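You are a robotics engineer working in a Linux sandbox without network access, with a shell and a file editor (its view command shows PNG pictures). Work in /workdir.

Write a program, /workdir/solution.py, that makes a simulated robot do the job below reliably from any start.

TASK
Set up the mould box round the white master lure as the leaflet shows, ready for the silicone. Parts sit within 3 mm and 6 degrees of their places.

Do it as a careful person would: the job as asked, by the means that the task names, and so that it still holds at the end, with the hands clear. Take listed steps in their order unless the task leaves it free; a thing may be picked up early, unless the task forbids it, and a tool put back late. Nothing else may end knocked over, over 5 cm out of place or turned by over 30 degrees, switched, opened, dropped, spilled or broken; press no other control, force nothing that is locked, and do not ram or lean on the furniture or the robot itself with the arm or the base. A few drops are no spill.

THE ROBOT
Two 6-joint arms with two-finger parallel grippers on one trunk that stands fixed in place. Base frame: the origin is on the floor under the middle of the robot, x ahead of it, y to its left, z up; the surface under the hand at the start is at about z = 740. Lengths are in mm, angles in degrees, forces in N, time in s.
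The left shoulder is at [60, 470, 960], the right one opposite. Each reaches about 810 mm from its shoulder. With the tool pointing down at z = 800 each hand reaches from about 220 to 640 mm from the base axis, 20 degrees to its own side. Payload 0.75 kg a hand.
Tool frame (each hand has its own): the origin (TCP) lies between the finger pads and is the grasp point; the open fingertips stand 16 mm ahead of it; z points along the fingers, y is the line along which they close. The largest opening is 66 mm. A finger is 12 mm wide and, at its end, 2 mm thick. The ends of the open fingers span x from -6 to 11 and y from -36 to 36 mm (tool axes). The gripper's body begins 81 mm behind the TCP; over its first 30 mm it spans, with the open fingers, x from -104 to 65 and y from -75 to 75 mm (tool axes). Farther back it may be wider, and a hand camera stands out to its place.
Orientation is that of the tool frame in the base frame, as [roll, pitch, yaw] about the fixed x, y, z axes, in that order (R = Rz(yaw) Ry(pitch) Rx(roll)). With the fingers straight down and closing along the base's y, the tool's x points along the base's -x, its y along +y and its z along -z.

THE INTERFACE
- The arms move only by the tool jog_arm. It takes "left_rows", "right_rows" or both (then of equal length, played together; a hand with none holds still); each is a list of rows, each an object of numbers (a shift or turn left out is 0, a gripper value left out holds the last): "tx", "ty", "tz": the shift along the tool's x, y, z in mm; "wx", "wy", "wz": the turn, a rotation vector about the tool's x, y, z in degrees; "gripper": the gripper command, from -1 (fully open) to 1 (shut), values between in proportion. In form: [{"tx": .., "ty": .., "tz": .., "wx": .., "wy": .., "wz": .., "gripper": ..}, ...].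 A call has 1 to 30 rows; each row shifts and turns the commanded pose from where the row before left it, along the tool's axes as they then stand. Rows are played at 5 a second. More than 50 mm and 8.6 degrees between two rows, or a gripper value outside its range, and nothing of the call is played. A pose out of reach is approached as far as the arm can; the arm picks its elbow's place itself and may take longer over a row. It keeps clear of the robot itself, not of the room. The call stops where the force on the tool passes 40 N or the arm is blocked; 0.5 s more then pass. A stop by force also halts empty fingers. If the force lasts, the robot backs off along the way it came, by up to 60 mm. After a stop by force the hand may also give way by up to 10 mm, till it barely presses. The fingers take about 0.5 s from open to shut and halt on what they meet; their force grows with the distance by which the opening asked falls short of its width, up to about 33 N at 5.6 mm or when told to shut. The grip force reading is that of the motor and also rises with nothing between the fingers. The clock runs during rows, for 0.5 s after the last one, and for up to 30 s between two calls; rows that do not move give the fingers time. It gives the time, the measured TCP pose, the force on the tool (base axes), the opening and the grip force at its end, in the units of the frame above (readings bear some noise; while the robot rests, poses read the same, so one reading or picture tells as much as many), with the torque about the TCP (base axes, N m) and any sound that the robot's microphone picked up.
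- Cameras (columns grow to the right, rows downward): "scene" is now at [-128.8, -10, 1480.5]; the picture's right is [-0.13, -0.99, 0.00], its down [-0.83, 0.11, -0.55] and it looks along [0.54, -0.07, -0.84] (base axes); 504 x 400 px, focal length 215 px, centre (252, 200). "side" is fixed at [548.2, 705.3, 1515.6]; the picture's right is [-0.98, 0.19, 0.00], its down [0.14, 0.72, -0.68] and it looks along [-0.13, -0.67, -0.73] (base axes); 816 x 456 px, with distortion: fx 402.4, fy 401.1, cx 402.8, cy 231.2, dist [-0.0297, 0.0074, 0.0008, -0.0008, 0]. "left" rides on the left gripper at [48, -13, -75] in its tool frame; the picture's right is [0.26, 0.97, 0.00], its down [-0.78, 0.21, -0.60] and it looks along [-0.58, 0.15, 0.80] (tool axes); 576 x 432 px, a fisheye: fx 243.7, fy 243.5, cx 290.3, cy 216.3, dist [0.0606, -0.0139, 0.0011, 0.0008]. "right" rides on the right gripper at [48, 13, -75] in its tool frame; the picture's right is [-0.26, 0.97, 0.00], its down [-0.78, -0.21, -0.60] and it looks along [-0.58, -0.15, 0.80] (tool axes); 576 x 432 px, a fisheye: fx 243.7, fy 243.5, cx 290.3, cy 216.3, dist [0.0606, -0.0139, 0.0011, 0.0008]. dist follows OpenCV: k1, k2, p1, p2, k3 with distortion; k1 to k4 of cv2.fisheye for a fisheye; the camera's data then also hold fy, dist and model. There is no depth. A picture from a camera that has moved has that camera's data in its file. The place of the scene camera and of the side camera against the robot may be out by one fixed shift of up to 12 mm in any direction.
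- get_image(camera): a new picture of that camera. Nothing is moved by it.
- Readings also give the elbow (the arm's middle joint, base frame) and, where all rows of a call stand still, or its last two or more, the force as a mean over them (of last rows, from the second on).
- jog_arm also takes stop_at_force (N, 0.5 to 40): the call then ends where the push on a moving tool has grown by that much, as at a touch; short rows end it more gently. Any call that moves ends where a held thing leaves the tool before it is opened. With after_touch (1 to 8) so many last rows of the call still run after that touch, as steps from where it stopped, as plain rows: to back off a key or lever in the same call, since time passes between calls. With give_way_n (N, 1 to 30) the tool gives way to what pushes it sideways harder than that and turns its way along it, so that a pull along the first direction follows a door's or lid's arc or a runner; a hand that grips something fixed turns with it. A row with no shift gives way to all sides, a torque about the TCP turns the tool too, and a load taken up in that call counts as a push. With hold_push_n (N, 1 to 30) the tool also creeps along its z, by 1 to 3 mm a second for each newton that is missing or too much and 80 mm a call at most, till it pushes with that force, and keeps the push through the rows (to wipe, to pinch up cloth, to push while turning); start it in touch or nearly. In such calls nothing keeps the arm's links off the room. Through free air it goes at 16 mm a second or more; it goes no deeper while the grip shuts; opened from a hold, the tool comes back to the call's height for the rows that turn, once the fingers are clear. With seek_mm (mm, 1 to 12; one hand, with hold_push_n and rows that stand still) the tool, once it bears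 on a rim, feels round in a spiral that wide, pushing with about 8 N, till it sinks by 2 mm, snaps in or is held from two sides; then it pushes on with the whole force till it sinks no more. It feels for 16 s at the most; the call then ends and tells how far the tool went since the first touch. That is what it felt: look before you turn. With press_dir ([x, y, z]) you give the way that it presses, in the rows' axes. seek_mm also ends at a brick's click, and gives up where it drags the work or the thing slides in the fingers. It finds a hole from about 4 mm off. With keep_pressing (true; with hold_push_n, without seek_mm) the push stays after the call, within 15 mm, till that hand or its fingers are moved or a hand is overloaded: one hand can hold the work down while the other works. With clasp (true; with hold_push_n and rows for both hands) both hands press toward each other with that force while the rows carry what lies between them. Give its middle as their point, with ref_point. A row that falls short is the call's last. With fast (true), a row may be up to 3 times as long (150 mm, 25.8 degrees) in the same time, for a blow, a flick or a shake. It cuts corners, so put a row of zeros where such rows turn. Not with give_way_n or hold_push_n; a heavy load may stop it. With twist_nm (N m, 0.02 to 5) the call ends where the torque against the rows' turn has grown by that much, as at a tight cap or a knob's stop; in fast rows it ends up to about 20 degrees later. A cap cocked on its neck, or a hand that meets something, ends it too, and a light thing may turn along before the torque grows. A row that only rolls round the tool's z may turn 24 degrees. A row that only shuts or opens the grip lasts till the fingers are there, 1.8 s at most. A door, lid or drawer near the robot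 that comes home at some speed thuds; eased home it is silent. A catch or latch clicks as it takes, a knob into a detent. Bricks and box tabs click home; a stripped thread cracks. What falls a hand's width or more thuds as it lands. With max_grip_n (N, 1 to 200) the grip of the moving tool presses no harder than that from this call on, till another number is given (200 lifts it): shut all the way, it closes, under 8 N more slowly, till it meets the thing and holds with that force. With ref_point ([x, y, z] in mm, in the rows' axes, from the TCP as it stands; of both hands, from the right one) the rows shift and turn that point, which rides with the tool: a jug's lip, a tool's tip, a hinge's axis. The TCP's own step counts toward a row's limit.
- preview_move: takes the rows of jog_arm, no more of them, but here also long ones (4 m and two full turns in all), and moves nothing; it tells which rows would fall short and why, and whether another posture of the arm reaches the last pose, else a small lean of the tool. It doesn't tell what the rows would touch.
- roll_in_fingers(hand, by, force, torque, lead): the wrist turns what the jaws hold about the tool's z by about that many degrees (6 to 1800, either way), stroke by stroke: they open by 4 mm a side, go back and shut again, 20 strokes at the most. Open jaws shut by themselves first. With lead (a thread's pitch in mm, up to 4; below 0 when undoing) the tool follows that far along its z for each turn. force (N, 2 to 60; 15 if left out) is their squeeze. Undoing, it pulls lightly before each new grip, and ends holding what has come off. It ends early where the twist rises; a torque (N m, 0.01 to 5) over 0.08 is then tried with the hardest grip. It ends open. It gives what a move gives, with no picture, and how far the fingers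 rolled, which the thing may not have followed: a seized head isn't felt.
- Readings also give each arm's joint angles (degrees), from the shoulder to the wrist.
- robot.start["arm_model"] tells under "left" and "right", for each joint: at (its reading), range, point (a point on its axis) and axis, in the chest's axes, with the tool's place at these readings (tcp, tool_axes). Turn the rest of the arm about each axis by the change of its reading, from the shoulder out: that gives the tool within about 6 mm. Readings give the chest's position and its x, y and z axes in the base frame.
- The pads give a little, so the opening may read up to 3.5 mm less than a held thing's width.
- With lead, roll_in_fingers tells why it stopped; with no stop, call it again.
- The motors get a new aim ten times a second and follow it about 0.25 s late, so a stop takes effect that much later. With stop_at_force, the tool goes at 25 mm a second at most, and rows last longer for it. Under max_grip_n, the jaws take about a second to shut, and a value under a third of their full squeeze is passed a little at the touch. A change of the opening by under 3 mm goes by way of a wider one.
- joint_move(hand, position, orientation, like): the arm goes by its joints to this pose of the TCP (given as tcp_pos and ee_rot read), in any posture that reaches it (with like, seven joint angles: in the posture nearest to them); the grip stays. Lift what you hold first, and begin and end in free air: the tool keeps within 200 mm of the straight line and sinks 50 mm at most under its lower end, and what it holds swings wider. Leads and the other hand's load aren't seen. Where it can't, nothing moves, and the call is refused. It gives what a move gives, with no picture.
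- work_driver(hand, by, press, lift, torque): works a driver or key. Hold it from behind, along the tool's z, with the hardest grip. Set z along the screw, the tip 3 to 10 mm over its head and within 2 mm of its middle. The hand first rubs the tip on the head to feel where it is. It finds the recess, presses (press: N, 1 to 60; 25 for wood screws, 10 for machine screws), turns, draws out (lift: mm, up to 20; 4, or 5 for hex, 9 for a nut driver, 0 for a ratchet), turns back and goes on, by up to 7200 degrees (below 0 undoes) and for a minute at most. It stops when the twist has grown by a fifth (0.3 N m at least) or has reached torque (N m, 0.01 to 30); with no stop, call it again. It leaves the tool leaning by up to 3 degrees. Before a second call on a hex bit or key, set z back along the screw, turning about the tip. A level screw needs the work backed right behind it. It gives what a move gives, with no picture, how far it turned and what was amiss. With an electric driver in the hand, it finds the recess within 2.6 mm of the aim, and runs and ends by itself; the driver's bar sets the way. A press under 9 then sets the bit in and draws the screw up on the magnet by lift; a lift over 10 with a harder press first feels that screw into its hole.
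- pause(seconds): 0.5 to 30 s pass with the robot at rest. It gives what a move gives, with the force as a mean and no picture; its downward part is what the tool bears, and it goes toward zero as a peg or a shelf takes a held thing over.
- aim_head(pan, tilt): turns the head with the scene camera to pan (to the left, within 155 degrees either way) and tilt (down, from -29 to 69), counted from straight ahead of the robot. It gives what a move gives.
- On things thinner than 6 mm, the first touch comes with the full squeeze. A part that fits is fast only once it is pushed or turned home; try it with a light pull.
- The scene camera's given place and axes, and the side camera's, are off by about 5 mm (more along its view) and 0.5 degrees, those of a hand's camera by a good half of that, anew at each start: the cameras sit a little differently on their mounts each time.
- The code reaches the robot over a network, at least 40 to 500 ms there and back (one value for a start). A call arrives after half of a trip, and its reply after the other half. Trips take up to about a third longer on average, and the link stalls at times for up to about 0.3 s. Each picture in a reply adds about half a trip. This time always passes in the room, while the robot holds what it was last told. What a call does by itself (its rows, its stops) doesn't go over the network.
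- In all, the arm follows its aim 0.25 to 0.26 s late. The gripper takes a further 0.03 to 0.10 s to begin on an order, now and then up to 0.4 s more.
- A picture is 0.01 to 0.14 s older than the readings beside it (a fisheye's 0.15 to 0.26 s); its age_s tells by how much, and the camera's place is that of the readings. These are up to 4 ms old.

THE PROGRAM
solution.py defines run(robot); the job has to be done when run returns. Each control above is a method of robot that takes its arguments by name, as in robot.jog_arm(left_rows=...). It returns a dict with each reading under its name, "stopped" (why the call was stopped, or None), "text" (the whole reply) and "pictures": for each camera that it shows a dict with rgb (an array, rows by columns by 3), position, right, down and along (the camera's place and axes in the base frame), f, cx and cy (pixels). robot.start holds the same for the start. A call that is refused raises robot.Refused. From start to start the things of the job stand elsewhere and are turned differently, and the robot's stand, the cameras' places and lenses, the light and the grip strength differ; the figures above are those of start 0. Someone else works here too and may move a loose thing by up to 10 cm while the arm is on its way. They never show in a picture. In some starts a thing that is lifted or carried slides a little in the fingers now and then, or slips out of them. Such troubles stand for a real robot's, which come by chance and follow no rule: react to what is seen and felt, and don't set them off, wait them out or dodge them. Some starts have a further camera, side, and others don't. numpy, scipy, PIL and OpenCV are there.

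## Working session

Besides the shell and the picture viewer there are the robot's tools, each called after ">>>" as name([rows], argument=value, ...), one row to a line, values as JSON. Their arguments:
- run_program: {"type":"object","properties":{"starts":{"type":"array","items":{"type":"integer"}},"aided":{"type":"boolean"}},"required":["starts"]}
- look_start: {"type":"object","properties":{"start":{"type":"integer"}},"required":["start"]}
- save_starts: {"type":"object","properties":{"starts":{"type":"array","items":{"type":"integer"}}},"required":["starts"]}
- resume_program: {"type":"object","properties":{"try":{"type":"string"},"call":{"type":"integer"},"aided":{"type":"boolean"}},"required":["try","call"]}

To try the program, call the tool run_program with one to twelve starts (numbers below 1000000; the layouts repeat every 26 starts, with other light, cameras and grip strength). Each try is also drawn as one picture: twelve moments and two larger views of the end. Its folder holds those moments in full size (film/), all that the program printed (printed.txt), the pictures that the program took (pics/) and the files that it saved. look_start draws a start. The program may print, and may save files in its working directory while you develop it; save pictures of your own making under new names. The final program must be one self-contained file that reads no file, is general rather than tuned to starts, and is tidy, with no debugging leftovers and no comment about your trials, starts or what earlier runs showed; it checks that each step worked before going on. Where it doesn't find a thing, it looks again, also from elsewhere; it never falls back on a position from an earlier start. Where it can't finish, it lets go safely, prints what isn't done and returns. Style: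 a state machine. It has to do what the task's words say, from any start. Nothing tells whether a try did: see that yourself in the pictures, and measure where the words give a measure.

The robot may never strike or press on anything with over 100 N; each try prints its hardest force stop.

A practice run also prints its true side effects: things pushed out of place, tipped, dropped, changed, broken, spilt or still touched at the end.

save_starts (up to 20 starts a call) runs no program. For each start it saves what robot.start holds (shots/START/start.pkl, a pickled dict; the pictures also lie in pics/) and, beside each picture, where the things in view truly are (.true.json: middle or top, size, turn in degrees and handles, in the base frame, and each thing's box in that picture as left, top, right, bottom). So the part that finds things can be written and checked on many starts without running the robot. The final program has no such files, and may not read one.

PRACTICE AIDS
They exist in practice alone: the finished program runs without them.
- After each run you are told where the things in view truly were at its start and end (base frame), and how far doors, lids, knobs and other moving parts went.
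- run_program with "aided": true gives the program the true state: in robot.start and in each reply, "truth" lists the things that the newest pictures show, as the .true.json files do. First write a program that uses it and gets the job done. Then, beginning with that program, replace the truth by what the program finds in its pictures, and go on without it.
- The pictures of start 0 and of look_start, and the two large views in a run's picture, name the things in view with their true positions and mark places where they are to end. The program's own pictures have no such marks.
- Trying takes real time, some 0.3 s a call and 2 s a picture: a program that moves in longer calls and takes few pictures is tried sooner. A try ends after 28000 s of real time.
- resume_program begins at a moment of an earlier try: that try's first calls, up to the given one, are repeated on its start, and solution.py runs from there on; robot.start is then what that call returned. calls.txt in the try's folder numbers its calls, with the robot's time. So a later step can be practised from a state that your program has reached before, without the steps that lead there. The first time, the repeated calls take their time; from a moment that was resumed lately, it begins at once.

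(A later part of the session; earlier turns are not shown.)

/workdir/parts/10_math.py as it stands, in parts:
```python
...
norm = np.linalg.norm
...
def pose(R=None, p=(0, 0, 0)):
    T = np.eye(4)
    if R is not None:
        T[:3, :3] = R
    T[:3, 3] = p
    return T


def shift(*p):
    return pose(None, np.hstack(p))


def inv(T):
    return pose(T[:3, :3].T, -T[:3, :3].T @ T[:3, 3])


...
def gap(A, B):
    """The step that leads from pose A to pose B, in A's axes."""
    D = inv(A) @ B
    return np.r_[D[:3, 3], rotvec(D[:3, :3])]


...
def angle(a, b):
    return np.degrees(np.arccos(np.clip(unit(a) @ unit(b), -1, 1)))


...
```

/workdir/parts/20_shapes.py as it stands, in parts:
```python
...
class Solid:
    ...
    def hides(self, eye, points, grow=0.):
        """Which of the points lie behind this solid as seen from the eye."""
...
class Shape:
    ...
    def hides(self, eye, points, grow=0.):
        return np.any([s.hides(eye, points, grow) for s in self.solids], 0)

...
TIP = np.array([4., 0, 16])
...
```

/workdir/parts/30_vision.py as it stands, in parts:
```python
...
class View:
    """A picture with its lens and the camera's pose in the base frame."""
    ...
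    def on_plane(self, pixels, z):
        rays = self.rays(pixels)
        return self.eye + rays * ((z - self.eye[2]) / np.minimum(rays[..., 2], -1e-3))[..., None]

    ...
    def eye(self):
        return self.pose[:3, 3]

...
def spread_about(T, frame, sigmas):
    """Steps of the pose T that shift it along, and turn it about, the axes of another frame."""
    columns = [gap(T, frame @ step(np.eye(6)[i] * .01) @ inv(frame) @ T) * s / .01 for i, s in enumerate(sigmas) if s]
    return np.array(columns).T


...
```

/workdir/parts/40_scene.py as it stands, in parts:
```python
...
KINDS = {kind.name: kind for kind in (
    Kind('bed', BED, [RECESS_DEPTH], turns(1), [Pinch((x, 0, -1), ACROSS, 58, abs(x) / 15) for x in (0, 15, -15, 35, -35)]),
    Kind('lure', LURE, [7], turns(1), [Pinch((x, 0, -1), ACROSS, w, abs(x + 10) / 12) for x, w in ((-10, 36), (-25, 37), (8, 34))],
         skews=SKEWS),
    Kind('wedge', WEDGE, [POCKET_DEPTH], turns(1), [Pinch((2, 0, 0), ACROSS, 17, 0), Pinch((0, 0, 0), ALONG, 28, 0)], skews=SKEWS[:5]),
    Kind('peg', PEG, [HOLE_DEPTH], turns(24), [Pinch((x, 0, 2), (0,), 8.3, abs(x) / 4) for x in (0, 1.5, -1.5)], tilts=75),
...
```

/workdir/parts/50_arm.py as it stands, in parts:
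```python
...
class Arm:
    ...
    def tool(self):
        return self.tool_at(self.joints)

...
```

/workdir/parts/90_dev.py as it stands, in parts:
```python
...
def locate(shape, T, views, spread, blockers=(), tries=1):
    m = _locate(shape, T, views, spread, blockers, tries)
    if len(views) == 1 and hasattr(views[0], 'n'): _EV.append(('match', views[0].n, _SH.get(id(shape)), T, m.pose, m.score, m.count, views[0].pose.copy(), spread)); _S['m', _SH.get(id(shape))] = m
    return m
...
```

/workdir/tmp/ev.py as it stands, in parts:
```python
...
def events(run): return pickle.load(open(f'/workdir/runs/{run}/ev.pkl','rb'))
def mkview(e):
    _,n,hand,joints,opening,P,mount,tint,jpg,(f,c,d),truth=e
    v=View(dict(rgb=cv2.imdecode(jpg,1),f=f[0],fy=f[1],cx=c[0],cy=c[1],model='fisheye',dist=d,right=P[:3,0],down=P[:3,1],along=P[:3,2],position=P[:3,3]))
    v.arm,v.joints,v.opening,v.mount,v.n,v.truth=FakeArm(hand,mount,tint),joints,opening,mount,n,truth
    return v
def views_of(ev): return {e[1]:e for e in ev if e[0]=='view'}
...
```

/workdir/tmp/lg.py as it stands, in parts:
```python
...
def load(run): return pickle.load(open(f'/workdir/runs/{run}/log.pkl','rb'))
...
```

View /workdir/start0/pics/000_side.png

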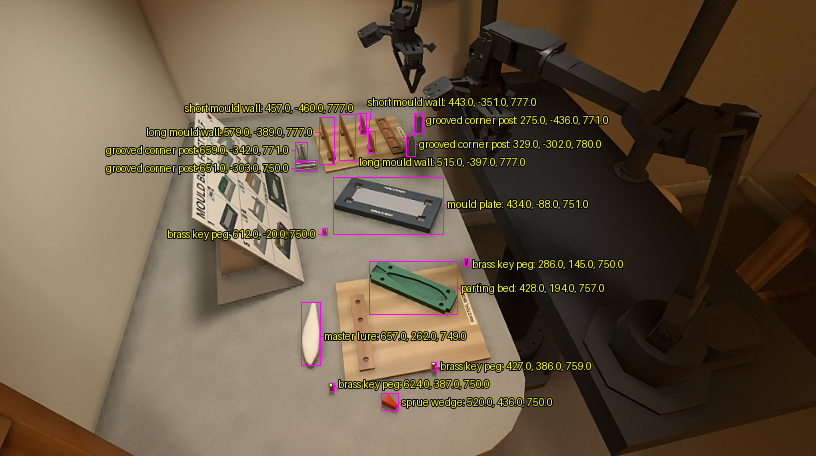

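```bash
cd /workdir && for s in 1 2 5 8; do echo "== $s"; grep -n -E "CHECK|SETBACK|CHOOSE" runs/012_start$s/log.txt | cut -c1-200 | head -24; done; grep -n -E "seek|CHECK" runs/010_start*/log.txt | cut -c1-520 | head -12
```

```text
== 1
8:  84.5 c42 CHOOSE bed [403.4 271.2 757.7] -> [0.0 0.0] l tilt-40 o66[-35   0  -1] l tilt-40 o66[-35   0  -1]
55: 211.2 c111 SEAT SETBACK the bed would not go into its place p37
57: 228.6 c120 SET_DOWN CHECK p38
58: 228.6 c121 CHECK p39 0.95/368 [ 4.0  0.5  0.6  0.2 -0.2 -1.4] TRUE [-0.1 -1.1  0.2] t0
59: 228.6 c121 CHOOSE bed [475.7 270.3 757.6] -> [0.0 0.0] l tilt-40 o66[-35   0  -1] l tilt-40 o66[-35   0  -1]
106: 339.7 c198 SEAT SETBACK the bed would not go into its place p58
108: 357.1 c207 SET_DOWN CHECK p59
109: 357.1 c208 CHECK p60 0.94/371 [ 4.6  0.2  1.2  0.2 -0.2  0.1] TRUE [-0.2 -1.2  0.2] t0
110: 357.1 c208 CHOOSE bed [484.5 254.2 758.2] -> [0.0 0.0] l tilt-40 o66[-35   0  -1] l tilt-40 o66[-35   0  -1]
157: 459.9 c280 SEAT SETBACK the bed would not go into its place p79
159: 481.8 c290 SET_DOWN CHECK p80
160: 481.8 c291 CHECK p81 0.46/365 [ 1.7 -1.5  1.2 -0.5  0.0  0.9] TRUE [-0.9 -1.1 11.2] t7
161: 481.8 c291 CHOOSE bed [419.3 262.3 758.2] -> [0.0 0.0] l tilt-40 o66[-35   0  -1] l tilt-40 o66[-35   0  -1]
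164: 494.4 c301 CARRY SETBACK there is nowhere to put the bed p84
166: 498.7 c303 CARRY SETBACK there is nowhere to put the bed p84
168: 502.1 c305 CARRY SETBACK there is nowhere to put the bed p84
170: 505.3 c307 CARRY SETBACK there is nowhere to put the bed p84
172: 508.6 c309 CARRY SETBACK there is nowhere to put the bed p84
174: 511.9 c311 CARRY SETBACK there is nowhere to put the bed p84
176: 515.3 c313 CARRY SETBACK there is nowhere to put the bed p84
178: 518.7 c315 CARRY SETBACK there is nowhere to put the bed p84
180: 522.0 c317 CARRY SETBACK there is nowhere to put the bed p84
182: 525.1 c319 CARRY SETBACK there is nowhere to put the bed p84
184: 528.4 c321 CARRY SETBACK there is nowhere to put the bed p84
== 2
8:  90.6 c43 CHOOSE bed [368.7 266.4 756.7] -> [0.0 0.0] l tilt20 o66[ 0  0 -1] l tilt20 o66[ 0  0 -1]
28: 186.6 c84 CHECK p29 0.97/263 [-0.6  0.0 -0.0 -0.0 -0.0  0.1] TRUE [ 0.0 -1.0  0.0] t0
29: 186.6 c84 CHOOSE post [ 646.7 -430.7  749.1] -> [103.0  32.0] r tilt-22 o36[0 0 3] r tilt70 o36[0 0 3] l tilt0 o36[ 0  0 13] l tilt0 o30[ 0  0 13]
33: 225.1 c99 SET_DOWN SETBACK the hand was stopped p33
36: 232.4 c104 SET_DOWN SETBACK the hand was stopped p34
39: 239.8 c109 SET_DOWN SETBACK the hand was stopped p35
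42: 247.2 c114 SET_DOWN SETBACK the hand was stopped p36
45: 254.7 c119 SET_DOWN SETBACK the hand was stopped p37
48: 263.6 c125 SET_DOWN SETBACK the hand was stopped p38
51: 272.1 c131 SET_DOWN SETBACK the hand was stopped p39
54: 280.7 c137 SET_DOWN SETBACK the hand was stopped p40
57: 289.4 c143 SET_DOWN SETBACK the hand was stopped p41
60: 298.2 c149 SET_DOWN SETBACK the hand was stopped p42
63: 306.7 c155 SET_DOWN SETBACK the hand was stopped p43
66: 315.2 c161 SET_DOWN SETBACK the hand was stopped p44
69: 323.9 c167 SET_DOWN SETBACK the hand was stopped p45
72: 332.7 c173 SET_DOWN SETBACK the hand was stopped p46
75: 341.4 c179 SET_DOWN SETBACK the hand was stopped p47
78: 351.5 c186 SET_DOWN SETBACK the hand was stopped p48
81: 361.6 c193 SET_DOWN SETBACK the hand was stopped p49
84: 370.5 c199 SET_DOWN SETBACK the hand was stopped p50
87: 379.2 c205 SET_DOWN SETBACK the hand was stopped p51
90: 387.8 c211 SET_DOWN SETBACK the hand was stopped p52
93: 396.7 c217 SET_DOWN SETBACK the hand was stopped p53
== 5
8:  83.0 c44 CHOOSE bed [363.0 313.4 757.0] -> [0.0 0.0] l tilt-10 o66[ 0  0 -1] l tilt-10 o66[ 0  0 -1]
55: 218.9 c122 SEAT SETBACK the bed would not go into its place p37
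57: 236.3 c131 SET_DOWN CHECK p38
58: 236.3 c132 CHECK p39 1.00/344 [ 0.2  0.6  0.8  0.0  0.1 -0.0] TRUE [3.1 0.7 0.2] t0
59: 236.3 c132 CHOOSE bed [401.6 448.2 748.8] -> [0.0 0.0] l tilt-10 o66[ 0  0 -1] l tilt-10 o66[ 0  0 -1]
85: 301.6 c180 CHECK SETBACK the bed does not sit right p52
86: 305.2 c183 RECOVER CHOOSE p52
87: 305.2 c183 CHOOSE bed [345.4 -75.6 769.4] -> [0.0 0.0] r tilt1 o66[ 0  0 -1] r tilt0 o66[ 0  0 -1]
95: 337.1 c205 CHECK p59 0.95/320 [ 0.3 -0.2 -0.0 -0.0 -0.0 -0.0] TRUE [0.0 0.0 0.0] t0
96: 337.1 c205 CHOOSE post [ 625.9 -192.8  770.4] -> [103.0 -32.0] r tilt15 o36[ 0  0 13] r tilt15 o30[ 0  0 13]
103: 364.8 c226 CHECK p65 0.73/154 [-0.0 -0.0 -0.0 -0.0 -0.0 -0.0] TRUE [ 0.4  0.1 -0.2] t0
104: 364.8 c226 CHOOSE post [ 515.0 -121.1  770.8] -> [103.0  32.0] r tilt5 o36[ 0  0 13] r tilt5 o30[ 0  0 13]
129: 436.0 c279 CHECK p77 0.70/163 [-0.0 -0.0 -0.0 -0.0 -0.0 -0.0] TRUE [ 1.2  0.7 -0.2] t0
130: 436.0 c279 CHOOSE post [ 430.8 -518.1  770.2] -> [-103.0  -32.0] r tilt-0 o36[ 0  0 13] r tilt0 o30[ 0  0 13]
137: 469.2 c302 CHECK p83 0.70/159 [-0.0 -0.0 -0.0 -0.0 -0.0 -0.0] TRUE [-1.2 -0.7 -0.2] t0
138: 469.2 c302 CHOOSE post [ 498.2 -446.6  779.4] -> [-103.0   32.0] r tilt0 o36[ 0  0 13] r tilt0 o30[ 0  0 13]
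148: 500.5 c326 CHECK p90 0.72/170 [-0.0 -0.0 -0.0 -0.0 -0.0 -0.0] TRUE [-0.4 -0.1 -0.2] t0
149: 500.5 c326 CHOOSE long wall [ 599.0 -357.6  777.0] -> [  0.0 -32.0] r tilt0 o21[ 0  0 10] r tilt0 o15[ 0  0 10]
159: 540.9 c356 CHECK p97 0.95/156 [-0.0 -0.0 -0.0 -0.0 -0.0 -0.0] TRUE [1.1 1.7 0.8] t0
160: 540.9 c356 CHOOSE long wall [ 534.0 -357.5  777.0] -> [ 0.0 32.0] r tilt0 o21[ 0  0 10] r tilt0 o15[ 0  0 10]
170: 577.8 c384 CHECK p104 0.95/151 [-0.0 -0.0 -0.0 -0.0 -0.0 -0.0] TRUE [-0.1  1.3  0.8] t0
171: 577.8 c384 CHOOSE short wall [ 469.1 -302.5  777.0] -> [103.0   0.0] r tilt5 o21[ 0  0 10] r tilt5 o15[ 0  0 10]
178: 608.6 c407 CHECK p110 0.97/34 [-0.0 -0.0 -0.0 -0.0 -0.0 -0.0] TRUE [1.3 0.4 0.8] t0
179: 608.6 c407 CHOOSE short wall [ 469.0 -412.5  777.0] -> [-103.0    0.0] r tilt0 o21[ 0  0 10] r tilt0 o15[ 0  0 10]
== 8
8:  86.7 c41 CHOOSE bed [330.0 -25.0 747.7] -> [0.0 0.0] r tilt10 o66[ 0  0 -1] r tilt10 o66[ 0  0 -1]
25: 159.3 c72 CHECK p27 0.97/290 [-0.2  0.4 -0.0 -0.0 -0.0 -0.0] TRUE [0.0 1.0 0.0] t0
26: 159.3 c72 CHOOSE post [ 479.7 -514.6  749.7] -> [-103.0   32.0] r tilt-20 o36[ 0  0 13] r tilt75 o30[ 0  0 13]
27: 165.2 c74 APPROACH CHOOSE p28 0.86/110 [ 479.5 -523.3  749.6] [481.0, -522.0, 750.0]
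28: 165.2 c74 CHOOSE post [ 479.5 -523.3  749.6] -> [-103.0   32.0] r tilt-20 o36[ 0  0 13] r tilt75 o30[ 0  0 13]
47: 230.0 c116 CHECK p38 0.81/64 [-0.0 -0.0 -0.0 -0.0 -0.0 -0.0] TRUE [ 0.4  0.8 -0.2] t180
48: 230.0 c116 CHOOSE post [ 406.1 -464.9  779.4] -> [103.0 -32.0] r tilt-45 o36[ 0  0 13] r tilt-45 o30[ 0  0 13]
55: 275.1 c140 CHECK p44 0.80/147 [-0.0 -0.0 -0.0 -0.0 -0.0 -0.0] TRUE [-0.4  0.2 -0.2] t0
56: 275.1 c140 CHOOSE post [598.4 -56.5 770.4] -> [103.0  32.0] r tilt30 o36[ 0  0 13] r tilt30 o30[ 0  0 13]
63: 308.8 c161 CHECK p50 0.76/143 [-0.0 -0.0 -0.0 -0.0 -0.0 -0.0] TRUE [-0.5  0.2 -0.2] t0
64: 308.8 c161 CHOOSE post [ 573.9 -227.1  770.5] -> [-103.0  -32.0] r tilt0 o36[ 0  0 13] r tilt0 o30[ 0  0 13]
71: 344.7 c184 CHECK p56 0.74/158 [-0.0 -0.0 -0.0 -0.0 -0.0 -0.0] TRUE [ 0.5 -0.2 -0.2] t0
72: 344.7 c184 CHOOSE long wall [ 566.9 -364.2  777.0] -> [  0.0 -32.0] r tilt20 o21[ 0  0 10] r tilt20 o15[ 0  0 10]
82: 393.0 c214 CHECK p63 0.99/96 [-0.0 -0.0 -0.0 -0.0 -0.0 -0.0] TRUE [1.1 2.0 0.8] t0
83: 393.0 c214 CHOOSE long wall [ 501.9 -364.0  777.0] -> [ 0.0 32.0] r tilt5 o21[ 0  0 10] r tilt5 o15[ 0  0 10]
84: 397.5 c216 APPROACH CHOOSE p64 0.81/64 [ 495.0 -363.9  776.8] [500.0, -363.0, 777.0]
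85: 397.5 c216 CHOOSE long wall [ 495.0 -363.9  776.8] -> [ 0.0 32.0] r tilt5 o21[ 0  0 10] r tilt5 o15[ 0  0 10]
95: 446.9 c247 CHECK p71 0.99/142 [-0.0 -0.0 -0.0 -0.0 -0.0 -0.0] TRUE [-1.1 -1.0  0.8] t0
96: 446.9 c247 CHOOSE short wall [ 436.7 -418.7  777.0] -> [103.0   0.0] r tilt0 o21[ 0  0 10] r tilt0 o21[ 0  0 10] l tilt5 o21[ 0  0 10] l tilt5 o15[ 0  0 10]
99: 481.3 c265 SET_DOWN CHECK p75
100: 481.3 c266 CHECK p76 0.71/110 [0.6 1.6 0.1 0.0 0.1 0.2] TRUE [1.1 2.1 0.2] t0
101: 481.3 c266 CHOOSE short wall [277.7 -49.5 765.1] -> [103.0   0.0] l tilt5 o21[ 0  0 10] l tilt5 o15[ 0  0 10]
108: 527.1 c292 CHECK p82 1.00/39 [-0.0 -0.0 -0.0 -0.0 -0.0 -0.0] TRUE [1.6 0.2 0.8] t0
109: 527.1 c292 CHOOSE short wall [ 437.1 -308.7  777.0] -> [-103.0    0.0] r tilt0 o21[ 0  0 10] r tilt0 o15[ 0  0 10]
runs/010_start0/log.txt:25: 150.2 c78 CHECK p32 0.90/372 [ 0.0  0.1  0.0 -0.2  0.1  0.0] TRUE [0.0 0.0 0.0] t0
runs/010_start0/log.txt:29: 178.4 c94 SET_DOWN CHECK p36
runs/010_start0/log.txt:30: 178.4 c95 CHECK p37 0.69/158 [ 2.4  0.3 -0.6  2.0  2.6 -2.3] TRUE [ 3.3 -2.6  0.2] t2
runs/010_start0/log.txt:40: 213.6 c119 CHECK p46 1.00/142 [ 0.3  0.9 -0.1 -0.1  1.6  0.2] TRUE [-1.4  1.1 -1.5] t0
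runs/010_start0/log.txt:49: 244.2 c143 CHECK p55 0.61/89 [ 1.0 -1.3 -0.0  1.3 -0.3 -0.5] TRUE [-0.6 -0.5  0.5] t0
runs/010_start0/log.txt:70: 301.5 c191 CHECK p75 0.72/34 [ 0.1 -2.4 -0.4  0.4 -0.2 -0.0] TRUE [ 0.3 -1.9 -1.6] t0
runs/010_start0/log.txt:91: 352.3 c239 CHECK p95 0.63/38 [-0.7 -0.1 -0.0  0.0 -0.2  0.0] TRUE [-0.9 -1.7 -1.4] t0
runs/010_start0/log.txt:99: 387.3 c259 SET_DOWN CHECK p101
runs/010_start0/log.txt:100: 387.3 c260 CHECK p102 0.74/49 [-1.5 -1.0 -0.0  0.0  0.0 -0.0] TRUE [ 0.9 -3.7 -0.2] t0
runs/010_start0/log.txt:120: 450.1 c311 CHECK p120 0.61/38 [-0.5 -0.6  0.0  0.5 -0.2 -0.0] TRUE [-0.5  0.1 -1.4] t0
```

```bash
cd /workdir
cat > tmp/h1.py <<'E'
import sys; sys.path.insert(0,'/workdir/tmp')
from ev import *
np.set_printoptions(precision=1,floatmode='fixed')
for run in sys.argv[1:]:
    ev=events(run); V=views_of(ev); ms=[e for e in ev if e[0]=='match']
    for a,b in zip(ms,ms[1:]):
        if a[1]==b[1] and a[2]==b[2] and a[2] in KINDS and a[2]!='bed' and np.allclose(a[3],b[3]):
            e=V[a[1]]; tool=a[7]@inv(e[6]); F=tool@shift(TIP)
            d=lambda P: gap(np.eye(4),inv(F)@P@inv(a[3])@F)
            tr=min((t for t in e[10] if a[2].split()[-1] in t['name']),key=lambda t:norm(a[3][:3,3]-t['centre']),default=None)
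            print(run[-2:],a[1],a[2][:6],'firm %.2f/%d slid %.2f/%d'%(a[5],a[6],b[5],b[6]),d(b[4])[[0,2,4,5]],'*' if b[5]-a[5]>max(.08,5/(a[6]+1)) else '', 'tilt %.0f'%angle(a[3][:3,2],Z), tr and tr['tilt'])
E
python3 tmp/h1.py 012_start8 012_start5
```

```text
t8 31 post firm 0.66/125 slid 0.80/126 [ 1.6 -1.0 -9.0  0.3] * tilt 94 90
t8 32 post firm 0.75/96 slid 0.75/92 [0.1 1.4 4.3 0.6]  tilt 0 175
t8 33 post firm 0.65/95 slid 0.69/92 [-0.3  1.0  3.6  0.8]  tilt 1 175
t8 34 post firm 0.59/73 slid 0.84/80 [0.9 0.1 8.1 0.4] * tilt 0 176
t8 35 post firm 0.60/71 slid 0.66/76 [ 1.3 -2.9 -7.4 -0.1]  tilt 1 178
t8 36 post firm 0.53/72 slid 0.77/93 [-1.2  2.3  9.7  0.0] * tilt 1 179
t8 37 post firm 0.60/85 slid 0.64/70 [ 1.4 -1.7 -2.0  0.0]  tilt 1 175
t8 41 post firm 0.70/148 slid 0.69/147 [-0.4  1.2 -0.1 -0.3]  tilt 0 0
t8 42 post firm 0.66/147 slid 0.78/144 [-1.5  2.3 -0.4  0.1] * tilt 1 1
t8 43 post firm 0.80/144 slid 0.78/145 [-0.1  0.4  0.2  0.4]  tilt 0 0
t8 47 post firm 0.73/180 slid 0.74/184 [-1.4  0.8  1.2 -0.3]  tilt 1 1
t8 48 post firm 0.77/183 slid 0.74/181 [-1.0  1.2  1.7 -0.1]  tilt 1 0
t8 49 post firm 0.73/183 slid 0.77/180 [-1.1  1.3  1.9 -0.4]  tilt 0 1
t8 53 post firm 0.63/181 slid 0.73/174 [-1.3  1.6  0.4 -0.6] * tilt 1 1
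t8 54 post firm 0.70/175 slid 0.72/160 [ 1.4 -2.2 -0.9  2.2]  tilt 0 1
t8 55 post firm 0.73/175 slid 0.75/182 [-0.0  0.1  0.0  0.2]  tilt 0 1
t8 59 long w firm 0.88/90 slid 0.98/86 [-0.0  1.2 -3.1  0.1] * tilt 0 0
t8 60 long w firm 0.99/86 slid 0.99/87 [0.6 2.0 2.4 0.3]  tilt 1 4
t8 61 long w firm 0.99/86 slid 1.00/87 [0.1 0.4 0.8 0.1]  tilt 0 3
t8 62 long w firm 1.00/86 slid 1.00/87 [0.1 0.6 0.7 0.1]  tilt 0 3
t8 67 long w firm 0.80/84 slid 0.93/86 [ 0.0  1.2 -4.9 -0.3] * tilt 0 0
t8 68 long w firm 0.99/85 slid 1.00/85 [-0.0  2.6  4.9  0.3]  tilt 0 5
t8 69 long w firm 0.95/85 slid 0.93/88 [-0.1  3.0 -1.3 -0.1]  tilt 0 4
t8 70 long w firm 1.00/85 slid 1.00/85 [-0.4  1.5  2.8  0.2]  tilt 0 5
t8 74 short  firm 0.61/93 slid 0.60/93 [-0.1  1.0 -0.3 -0.0]  tilt 0 1
t8 75 short  firm 0.62/92 slid 0.72/102 [ 0.8 -2.6 -0.7  0.6] * tilt 0 1
t8 79 short  firm 0.67/118 slid 0.73/118 [-0.5  1.1 -0.4  0.3]  tilt 1 0
t8 80 short  firm 0.73/118 slid 0.75/120 [ 1.1  1.3  1.3 -0.1]  tilt 0 0
t8 81 short  firm 0.71/118 slid 0.73/121 [ 0.3  1.5  2.6 -0.7]  tilt 0 1
t8 86 short  firm 0.37/120 slid 0.72/118 [-1.9 -2.9 -0.8  0.6] * tilt 1 1
t8 87 short  firm 0.65/118 slid 0.66/106 [-0.3  1.6  0.0 -0.9]  tilt 0 1
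t8 88 short  firm 0.62/115 slid 0.71/119 [-0.3  1.5  2.1 -0.3] * tilt 0 1
t5 62 post firm 0.69/178 slid 0.74/176 [-1.6  1.6  0.8  0.7]  tilt 0 0
t5 63 post firm 0.67/178 slid 0.70/174 [-0.6  1.2  0.7 -0.5]  tilt 0 0
t5 64 post firm 0.73/178 slid 0.76/177 [-0.6  1.1  0.5 -0.4]  tilt 0 0
t5 68 post firm 0.64/177 slid 0.64/174 [-1.7  1.7  0.4 -1.1]  tilt 1 0
t5 69 post firm 0.74/182 slid 0.79/172 [-0.8  1.1  0.3 -0.4]  tilt 0 1
t5 70 post firm 0.71/182 slid 0.75/174 [-0.6  1.0  0.3 -0.1]  tilt 0 0
t5 71 post firm 0.64/150 slid 0.73/148 [-0.2  0.9  2.0  1.6] * tilt 0 0
t5 72 post firm 0.65/147 slid 0.66/142 [-0.2  0.1 -1.1 -1.3]  tilt 0 2
t5 73 post firm 0.72/154 slid 0.70/152 [-0.1 -0.1  0.2 -0.8]  tilt 1 1
t5 74 post firm 0.71/146 slid 0.72/145 [ 0.0 -0.0  0.4 -0.7]  tilt 1 0
t5 75 post firm 0.71/169 slid 0.71/169 [-0.0  0.1  0.1 -0.5]  tilt 0 0
t5 76 post firm 0.70/146 slid 0.70/146 [-0.0  0.1  0.1 -0.2]  tilt 0 1
t5 80 post firm 0.69/181 slid 0.68/175 [-0.2  0.7  0.5  0.5]  tilt 1 1
t5 81 post firm 0.63/180 slid 0.68/180 [-0.4  1.8  0.3 -0.7]  tilt 0 0
t5 82 post firm 0.66/179 slid 0.67/159 [ 0.1 -0.0 -0.2  1.2]  tilt 0 0
t5 86 post firm 0.69/181 slid 0.76/172 [-1.6  1.6  0.6 -0.1]  tilt 0 1
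t5 87 post firm 0.65/174 slid 0.73/173 [-0.9  1.4  1.3 -1.2]  tilt 0 1
t5 88 post firm 0.75/174 slid 0.77/173 [-0.8  1.4  0.7 -0.5]  tilt 0 1
t5 89 post firm 0.73/163 slid 0.75/163 [-0.4  0.7  0.5  0.1]  tilt 0 0
t5 93 long w firm 0.81/91 slid 0.91/87 [-0.5  4.0 -5.9 -0.6] * tilt 0 0
t5 94 long w firm 0.95/87 slid 0.97/87 [-0.0  0.4  3.6  0.5]  tilt 0 6
t5 95 long w firm 0.97/89 slid 0.97/87 [0.0 0.3 2.7 0.4]  tilt 1 6
t5 96 long w firm 0.95/88 slid 0.96/89 [-0.2  1.3 -0.9  0.5]  tilt 0 2
t5 100 long w firm 0.78/83 slid 0.96/88 [ 0.0  2.7 -6.1 -0.6] * tilt 0 0
t5 101 long w firm 0.93/88 slid 0.88/85 [-0.1  0.7  3.6  0.5]  tilt 0 6
t5 102 long w firm 0.89/89 slid 0.80/86 [-0.2  0.9  3.5  0.6]  tilt 0 6
t5 103 long w firm 0.94/89 slid 0.94/89 [ 0.2 -0.3 -1.6 -0.1]  tilt 1 3
t5 107 short  firm 0.74/120 slid 0.72/113 [-1.4  0.7 -0.7  0.8]  tilt 0 0
t5 108 short  firm 0.66/122 slid 0.69/114 [-0.0  1.4  1.6 -0.3]  tilt 0 0
t5 109 short  firm 0.71/123 slid 0.76/114 [-0.2  2.0  1.3 -0.1]  tilt 0 0
```

```bash
cd /workdir && python3 tmp/ev.py 012_start8 59 41 79 012_start5 100 62 107 r=130 size=520
```

```text
(no output)
```

View /workdir/tmp/a.png

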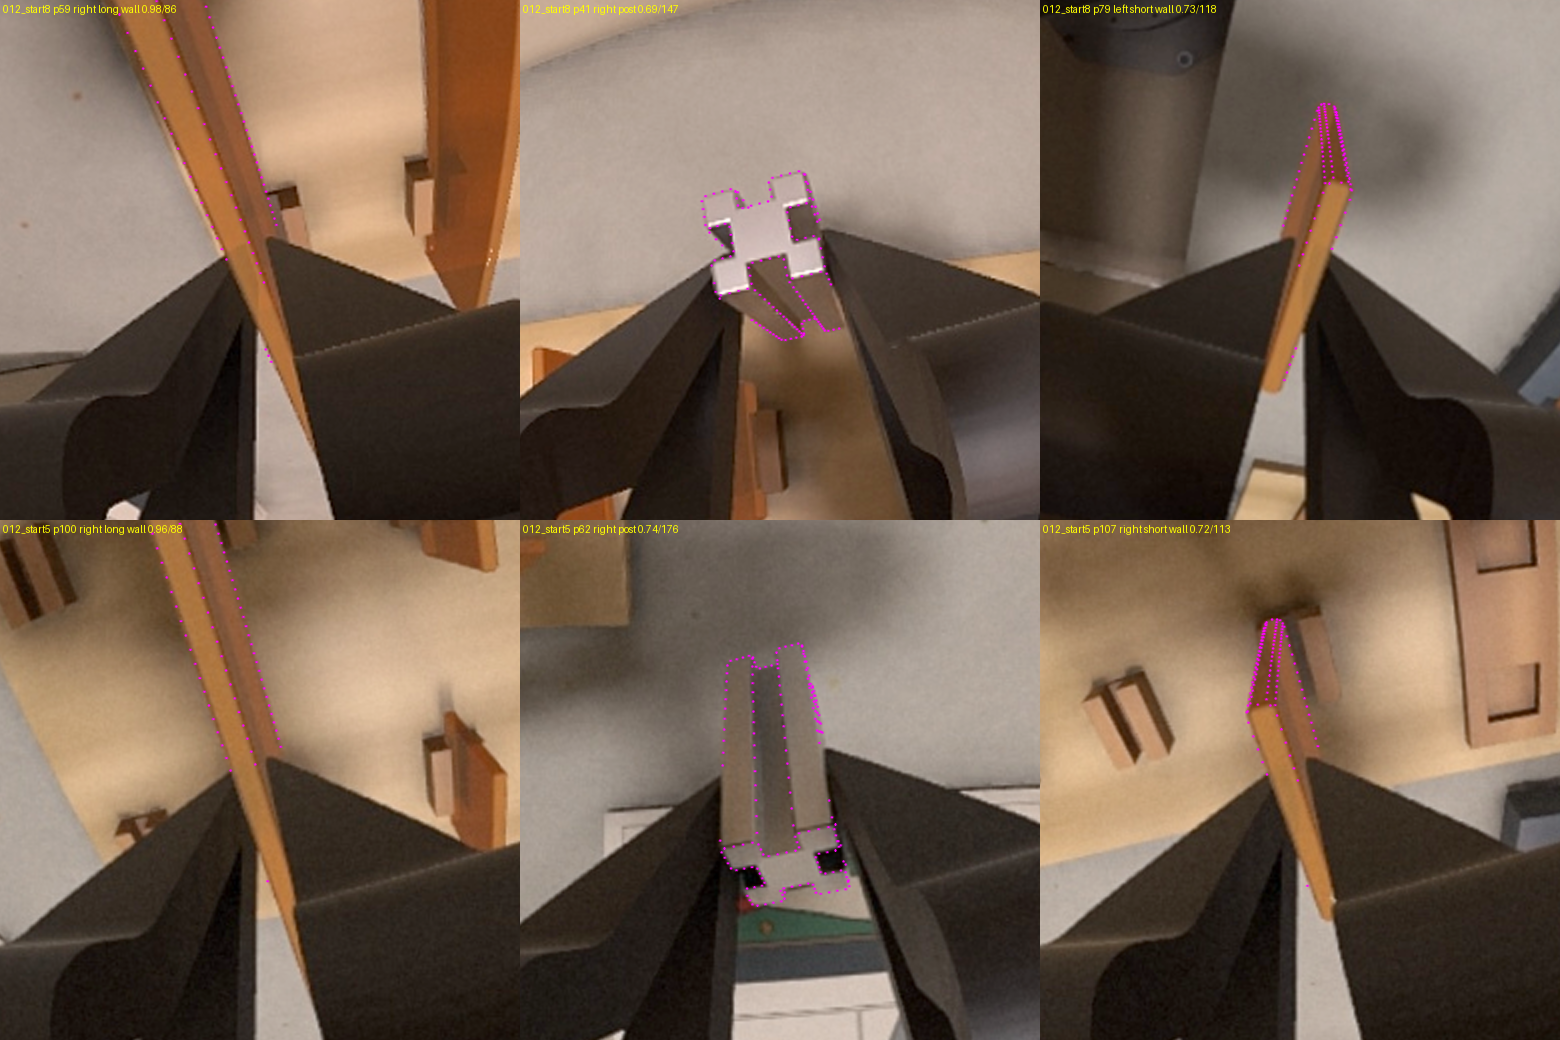

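```bash
cd /workdir && cat > tmp/h2.py <<'E'
import sys; sys.path.insert(0,'/workdir/tmp')
from ev import *
np.set_printoptions(precision=1,floatmode='fixed')
first={'012_start8':[41,47,53,59,67,74,79],'012_start5':[62,68,71,80,86,93,100,107]}
def inset(shape,b):
    s=copy.copy(shape); c=shape.creases.copy(); c[:,:3]-=b*(c[:,6:9]+c[:,9:])/(1+(c[:,6:9]*c[:,9:]).sum(1))[:,None]; s.creases=c
    s.hides=lambda eye,p,grow=0.: shape.hides(eye,p,grow-b)
    return s
res=collections.defaultdict(list)
for run,ns in first.items():
    ev=events(run); V=views_of(ev)
    for n in ns:
        a=[e for e in ev if e[0]=='match' and e[1]==n and e[2] in KINDS][0]; v=mkview(V[n]); v.pose=a[7]; F=v.tool@shift(TIP); T=a[3]
        for b in (0,.1,.2,.3):
            sh=inset(KINDS[a[2]].shape,b)
            f,s=(locate(sh,T,[v],spread_about(T,F,sg),(),2) for sg in ((.6,.3,.6,.4,.7,.6),(4,.5,5,2,10,4)))
            res[a[2],b].append(np.r_[f.score*100,s.score*100,gap(np.eye(4),inv(F)@s.pose@inv(T)@F)[[0,2,4]]])
for k,r in sorted(res.items()): print(k,np.mean(r,0),np.std(r,0))
E
python3 tmp/h2.py
```

```text
('long wall', 0) [83.0 88.8  0.0  1.4 -5.1] [5.6 4.3 0.1 1.0 1.3]
('long wall', 0.1) [80.3 92.9 -0.1  1.3 -3.8] [6.1 1.7 0.1 1.3 1.1]
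('long wall', 0.2) [92.6 92.5 -0.2  0.4 -2.4] [2.0 4.1 0.1 1.7 1.2]
('long wall', 0.3) [87.2 88.2 -0.3 -1.1 -1.1] [5.0 3.9 0.2 1.7 1.1]
('post', 0) [66.4 69.7 -1.0  1.1  0.4] [5.3 4.4 0.6 0.8 0.6]
('post', 0.1) [69.8 72.4 -0.8  0.7  0.5] [3.3 5.0 0.5 0.4 0.3]
('post', 0.2) [72.7 74.3 -0.5  0.2  0.5] [2.8 3.2 0.6 0.5 0.2]
('post', 0.3) [72.6 72.7 -0.2 -0.4  0.5] [2.8 3.3 0.6 0.6 0.3]
('short wall', 0) [66.1 68.9 -0.5  0.6 -0.5] [4.9 4.6 0.6 0.0 0.1]
('short wall', 0.1) [68.9 70.4 -0.2 -0.1 -0.6] [2.1 3.4 0.6 0.3 0.2]
('short wall', 0.2) [66.2 69.2  0.4 -1.4 -0.4] [1.8 4.3 0.6 0.3 0.2]
('short wall', 0.3) [60.9 66.9  0.8 -2.1 -0.2] [0.9 2.4 0.6 0.2 0.4]
```

```bash
cd /workdir && cat > tmp/h3.py <<'E'
import sys; sys.path.insert(0,'/workdir/tmp')
from ev import *
for run in sys.argv[2:]:
    ev=events(run); last=None; out=[]
    for e in ev:
        if e[0]=='view':
            t=[t for t in e[10] if sys.argv[1] in t['name']]
            if t:
                s=(t[0]['centre'],t[0].get('turn'),t[0].get('tilt'))
                if s!=last: out.append('p%d %s'%(e[1],s)); last=s
    print(run,*out[:14])
E
python3 tmp/h3.py "mould plate" 012_start0 012_start1 012_start5 012_start8 010_start0; cat shots/0/pics/000_side.true.json | head -c 900; ls start0 start0/pics
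```

```text
012_start0 p1 ([434.0, -88.0, 751.0], None, 0) p31 ([434.0, -87.0, 751.0], None, 0) p32 ([433.0, -86.0, 751.0], None, 0)
012_start1 p1 ([462.0, -120.0, 751.0], None, 0)
012_start5 p1 ([346.0, -80.0, 751.0], None, 0)
012_start8 p1 ([472.0, -35.0, 751.0], None, 0)
010_start0 p1 ([434.0, -88.0, 751.0], None, 0) p26 ([434.0, -87.0, 751.0], None, 0) p31 ([433.0, -85.0, 751.0], None, 0) p32 ([433.0, -84.0, 751.0], None, 0)
{"time_s": 0.0, "things": [{"name": "mould plate", "centre": [434.0, -88.0, 751.0], "size": [270.0, 120.0, 23.0], "yaw": 149.0, "tilt": 0, "foot_top_z": [740.0, 763.0], "box": [333, 177, 443, 234]}, {"name": "parting bed", "centre": [428.0, 194.0, 757.0], "size": [200.0, 58.0, 16.0], "yaw": -38.0, "tilt": 0, "foot_top_z": [749.0, 765.0], "box": [369, 261, 457, 314]}, {"name": "master lure", "centre": [657.0, 262.0, 749.0], "size": [149.0, 37.0, 19.0], "yaw": -94.0, "tilt": 2, "foot_top_z": [736.0, 761.0], "box": [301, 302, 320, 365]}, {"name": "sprue wedge", "centre": [520.0, 436.0, 750.0], "size": [28.0, 20.0, 19.0], "yaw": -47.0, "tilt": 0, "foot_top_z": [740.0, 759.0], "box": [381, 393, 398, 410]}, {"name": "brass key peg", "centre": [624.0, 387.0, 750.0], "size": [9.0, 9.0, 21.0], "yaw": 13.0, "tilt": 0, "foot_top_z": [740.0, 761.0], "box": [329, 383, 334, 391]}, {"name": "brass key start0:
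pics

start0/pics:
000_left.json
000_left.png
000_right.json
000_right.png
000_scene.json
000_scene.png
000_side.json
000_side.png
```

```bash
cd /workdir && sed -n 29,36p runs/012_start2/log.txt | cut -c1-600; tail -n2 runs/012_start*/printed.txt | grep placed; cat > tmp/b1.py <<'E'
import sys; sys.path.insert(0,'/workdir/tmp')
from ev import *
st=pickle.load(open('shots/0/start.pkl','rb'))
v=View(st['pictures']['side'])
for z in (800,833,860): print(z, v.on_plane(np.array([(472,125),(560,280),(655,430),(600,340)],float),z).round())
ev=events('012_start2'); c=[e for e in ev if e[0]=='call' and e[1] in (97,98,99)]
for e in c: print({k:x for k,x in e[4].items() if k.startswith('right')})
im=np.hstack([cv2.resize(st['pictures']['scene']['rgb'],(1008,800))])
cv2.imwrite('tmp/a.png',(255*(im[...,::-1]/255.)**.6).astype(np.uint8))
E
python3 tmp/b1.py
```

```text
 186.6 c84 CHOOSE post [ 646.7 -430.7  749.1] -> [103.0  32.0] r tilt-22 o36[0 0 3] r tilt70 o36[0 0 3] l tilt0 o36[ 0  0 13] l tilt0 o30[ 0  0 13]
 201.4 c87 APPROACH GRASP p30 0.50/93 [ 649.6 -431.2  749.1] [659.0, -424.0, 750.0]
 212.2 c95 GRASP p32 hold [ 6.3 -0.4  2.1 -0.5 -5.9 -1.0] 0.56/98 o19.2 F 32.4
 225.1 c99    ! jog_arm None right hand out of reach, approached as far as the arm can: row 3 (row 3: the arm would meet the robot's body; short by 3.0 mm and 1.0 degrees) / right joints allow a turn about the tool's z of: [40.0, -10.0]
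 225.1 c99 SET_DOWN SETBACK the hand was stopped p33
 227.8 c101 RECOVER CARRY p33
 232.4 c104    ! jog_arm None right hand out of reach, approached as far as the arm can: row 3 (row 3: the arm would meet the robot's body; short by 7.0 mm and 0.0 degrees) / right joints allow a turn about the tool's z of: [40.0, 0.0]
 232.4 c104 SET_DOWN SETBACK the hand was stopped p34
placed 0 clock 621.8 real 1148 cpu 64 pics 111
placed 0 clock 556.2 real 1016 cpu 74 pics 84
placed 1 clock 404.6 real 664 cpu 44 pics 53
placed 8 clock 620.9 real 1107 cpu 58 pics 112
placed 9 clock 576.0 real 964 cpu 54 pics 89
800 [[ 113. -362.  800.]
 [ 112.  264.  800.]
 [  93.  584.  800.]
 [  99.  413.  800.]]
833 [[ 133. -313.  833.]
 [ 132.  284.  833.]
 [ 114.  590.  833.]
 [ 120.  427.  833.]]
860 [[ 150. -273.  860.]
 [ 149.  301.  860.]
 [ 131.  594.  860.]
 [ 137.  438.  860.]]
{'right_tcp_pos': [284.9, 57.4, 834.3], 'right_ee_rot': [167.0, 63.6, 178.9], 'right_wrist_force': [-0.5, 1.1, 3.0], 'right_torque': [-0.04, -0.04, -0.2], 'right_opening': 19.2, 'right_grasp_force': 32.2, 'right_joint angles': [84.2, 47.7, 0.0, 83.3, -81.1, 59.5, 130.5], 'right_elbow': [86.9, -209.2, 1118.1], "right joints allow a turn about the tool's z of": [40.0, -30.0]}
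{}
{'right_tcp_pos': [284.7, 57.8, 818.1], 'right_ee_rot': [165.4, 65.2, 177.7], 'right_wrist_force': [-0.9, -8.5, 3.8], 'right_torque': [0.04, 0.23, 0.12], 'right_opening': 19.2, 'right_grasp_force': 32.0, 'right_joint angles': [84.4, 50.4, 0.0, 83.1, -84.2, 60.1, 134.4], 'right_elbow': [85.9, -202.1, 1104.9], 'right hand out of reach, approached as far as the arm can': "row 3 (row 3: the arm would meet the robot's body; short by 3.0 mm and 1.0 degrees)", "right joints allow a turn about the tool's z of": [40.0, -10.0]}
```

View /workdir/tmp/a.png

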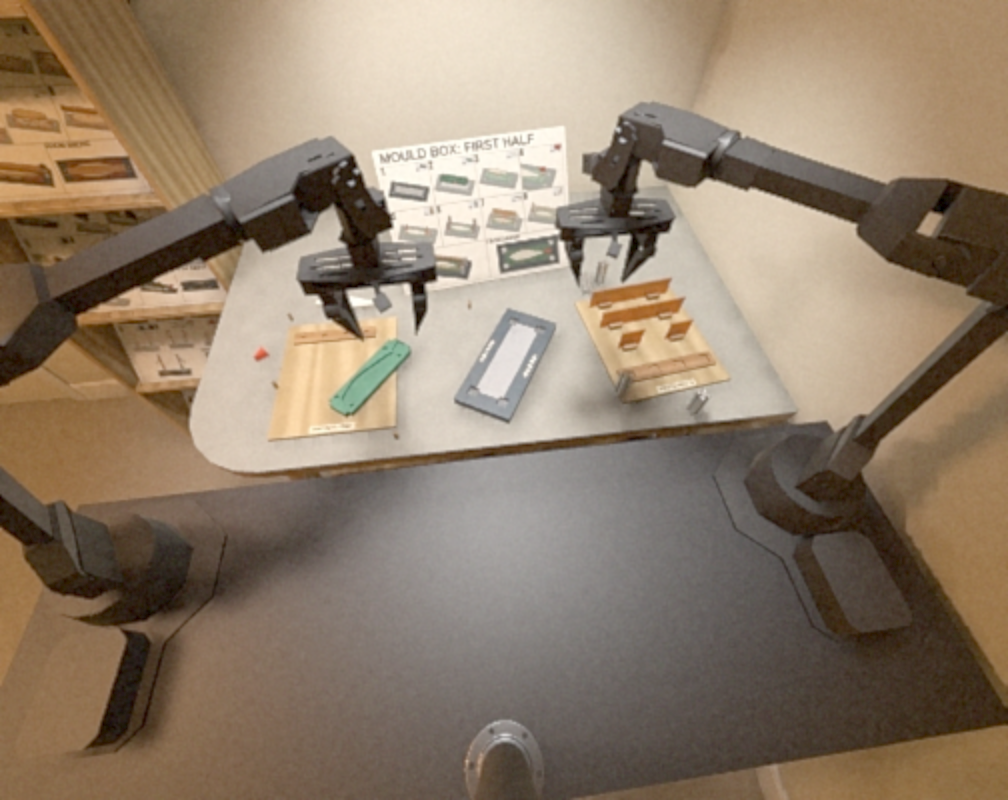

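```bash
cd /workdir && python3 tmp/ev.py 012_start2 30 31 32 r=150 size=500; cat tmp/t4.py | head -50; cat tmp/p1.py
```

```text
from t3 import *
NAMES=dict(bed='parting bed',lure='master lure',wedge='sprue wedge',peg='brass key peg',post='grooved corner post')
def report(k,M,T):
    out=[]; left=[t for t in T if t['name']==NAMES[k]]
    for m in M:
        t=min(left,key=lambda t:norm(m.pose[:3,3]-t['centre']),default=None)
        if t and norm(m.pose[:3,3]-t['centre'])<20:
            left.remove(t); e=norm(m.pose[:3,3]-t['centre']); tl=angle(m.pose[:3,2],Z); dy=wrap(heading(m.pose[:,0])-t['yaw'])
            bad=e>3.5 or abs(tl-t['tilt'])>5 or (k in('bed','lure','wedge') and abs(dy)>6)
            out.append('%.2f'%m.score+('(e%.0f t%.0f/%d y%.0f)'%(e,tl,t['tilt'],dy) if bad else ''))
        else: out.append('FALSE%.2f@%d,%d'%(m.score,*m.pose[:2,3]))
    return k+' '+' '.join(out+['MISS%s/%d'%(t['centre'],t['tilt']) for t in left])
if __name__=='__main__':
  for s in [int(a) for a in sys.argv[1:]]:
    A,V,S,C,sc=loadboot(s); T=truth_of(V); t0=time.time(); find_surroundings(sc,S); L=sc.fixtures['leaflet'][1]; txt=[]
    for k,n in(('bed',1),('lure',1),('wedge',1),('peg',4),('post',4)):
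        M=find_parts(sc,KINDS[k],S,n); txt.append(report(k,M,T)); sc.parts+=[Part(k,m.pose) for m in M[:n]]
    print(s,'%.0fs'%(time.time()-t0),L[:2,3].round(),'%.0f'%heading(L[:,0]),' | '.join(txt),flush=True)
from off import *
import json
from scipy.spatial.transform import Rotation
def truth(s):
    T={}
    for c in ['side','scene','left','right']:
        for t in json.load(open(f'/workdir/shots/{s}/pics/000_{c}.true.json'))['things']: T[(t['name'],tuple(t['centre']))]=t
    return list(T.values())
KN={'parting bed':'bed','master lure':'lure','sprue wedge':'wedge','brass key peg':'peg','grooved corner post':'post','long mould wall':'long wall','short mould wall':'short wall'}
def tpose(t): return pose(rz(t['yaw'])@(ry(90) if t['tilt']>60 else np.eye(3)),t['centre'])
def scene_of(s):
    T=truth(s); sc=Scene(); pl=[t for t in T if t['name']=='mould plate'][0]
    if os.path.exists('fix%d.pkl'%s):
        A,V,C=pickle.load(open('boot%d.pkl'%s,'rb')); F=pickle.load(open('fix%d.pkl'%s,'rb')); sc.fixtures={n:(dict(LANDMARKS,room=ROOM,leaflet=LEAFLET)[n],F[n][1]) for n in F}
    else:
        L=[t for t in T if 'long' in t['name']]; L.sort(key=lambda t:t['centre'][0]); y=L[0]['yaw']+90
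        sc.fixtures={'room':(ROOM,shift(247,-720,740)),'walls board':(WALLS_BOARD,pose(rz(y),(*L[0]['centre'][:2],749))@shift(-50,0,0))}
    sc.fixtures['plate']=(PLATE,pose(rz(pl['yaw']),(*pl['centre'][:2],TABLE+PLATE_TOP)))
    sc.parts=[Part(KN[t['name']],tpose(t)) for t in T if t['name'] in KN]
    return sc
if __name__=='__main__':
  st=pickle.load(open('/workdir/shots/0/start.pkl','rb')); arms=[Arm(Fake(st),h) for h in HANDS]
  for s in map(int,sys.argv[1:]):
    sc=scene_of(s); txt=[]; t0=time.time()
    for places in sc.steps:
        k=places[0].kind; w=[]
        while any(p.part is None for p in places):
            r=plan(sc,arms,[p for p in sc.parts if p.kind is k and not p.place],[p for p in places if p.part is None])
            if r is None:
                w.append('NONE'); part=[p for p in sc.parts if p.kind is k and not p.place][0]; place=[p for p in places if p.part is None][0]; part.pose=sc.seats(place)[0]
            else:
                part,place,stops,cost=r; part.pose=stops[-1].pose; w.append(''.join(x.arm.hand[0] for x in stops[::2])+'%.0f/%d'%(cost,max(angle((x.pose@x.grip)[:3,2],-Z) for x in stops)))
            part.place,place.part=place,part
        txt.append(k.name[:4]+' '+' '.join(w))
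    print(s,'%.0fs'%(time.time()-t0),' | '.join(txt),flush=True)
```

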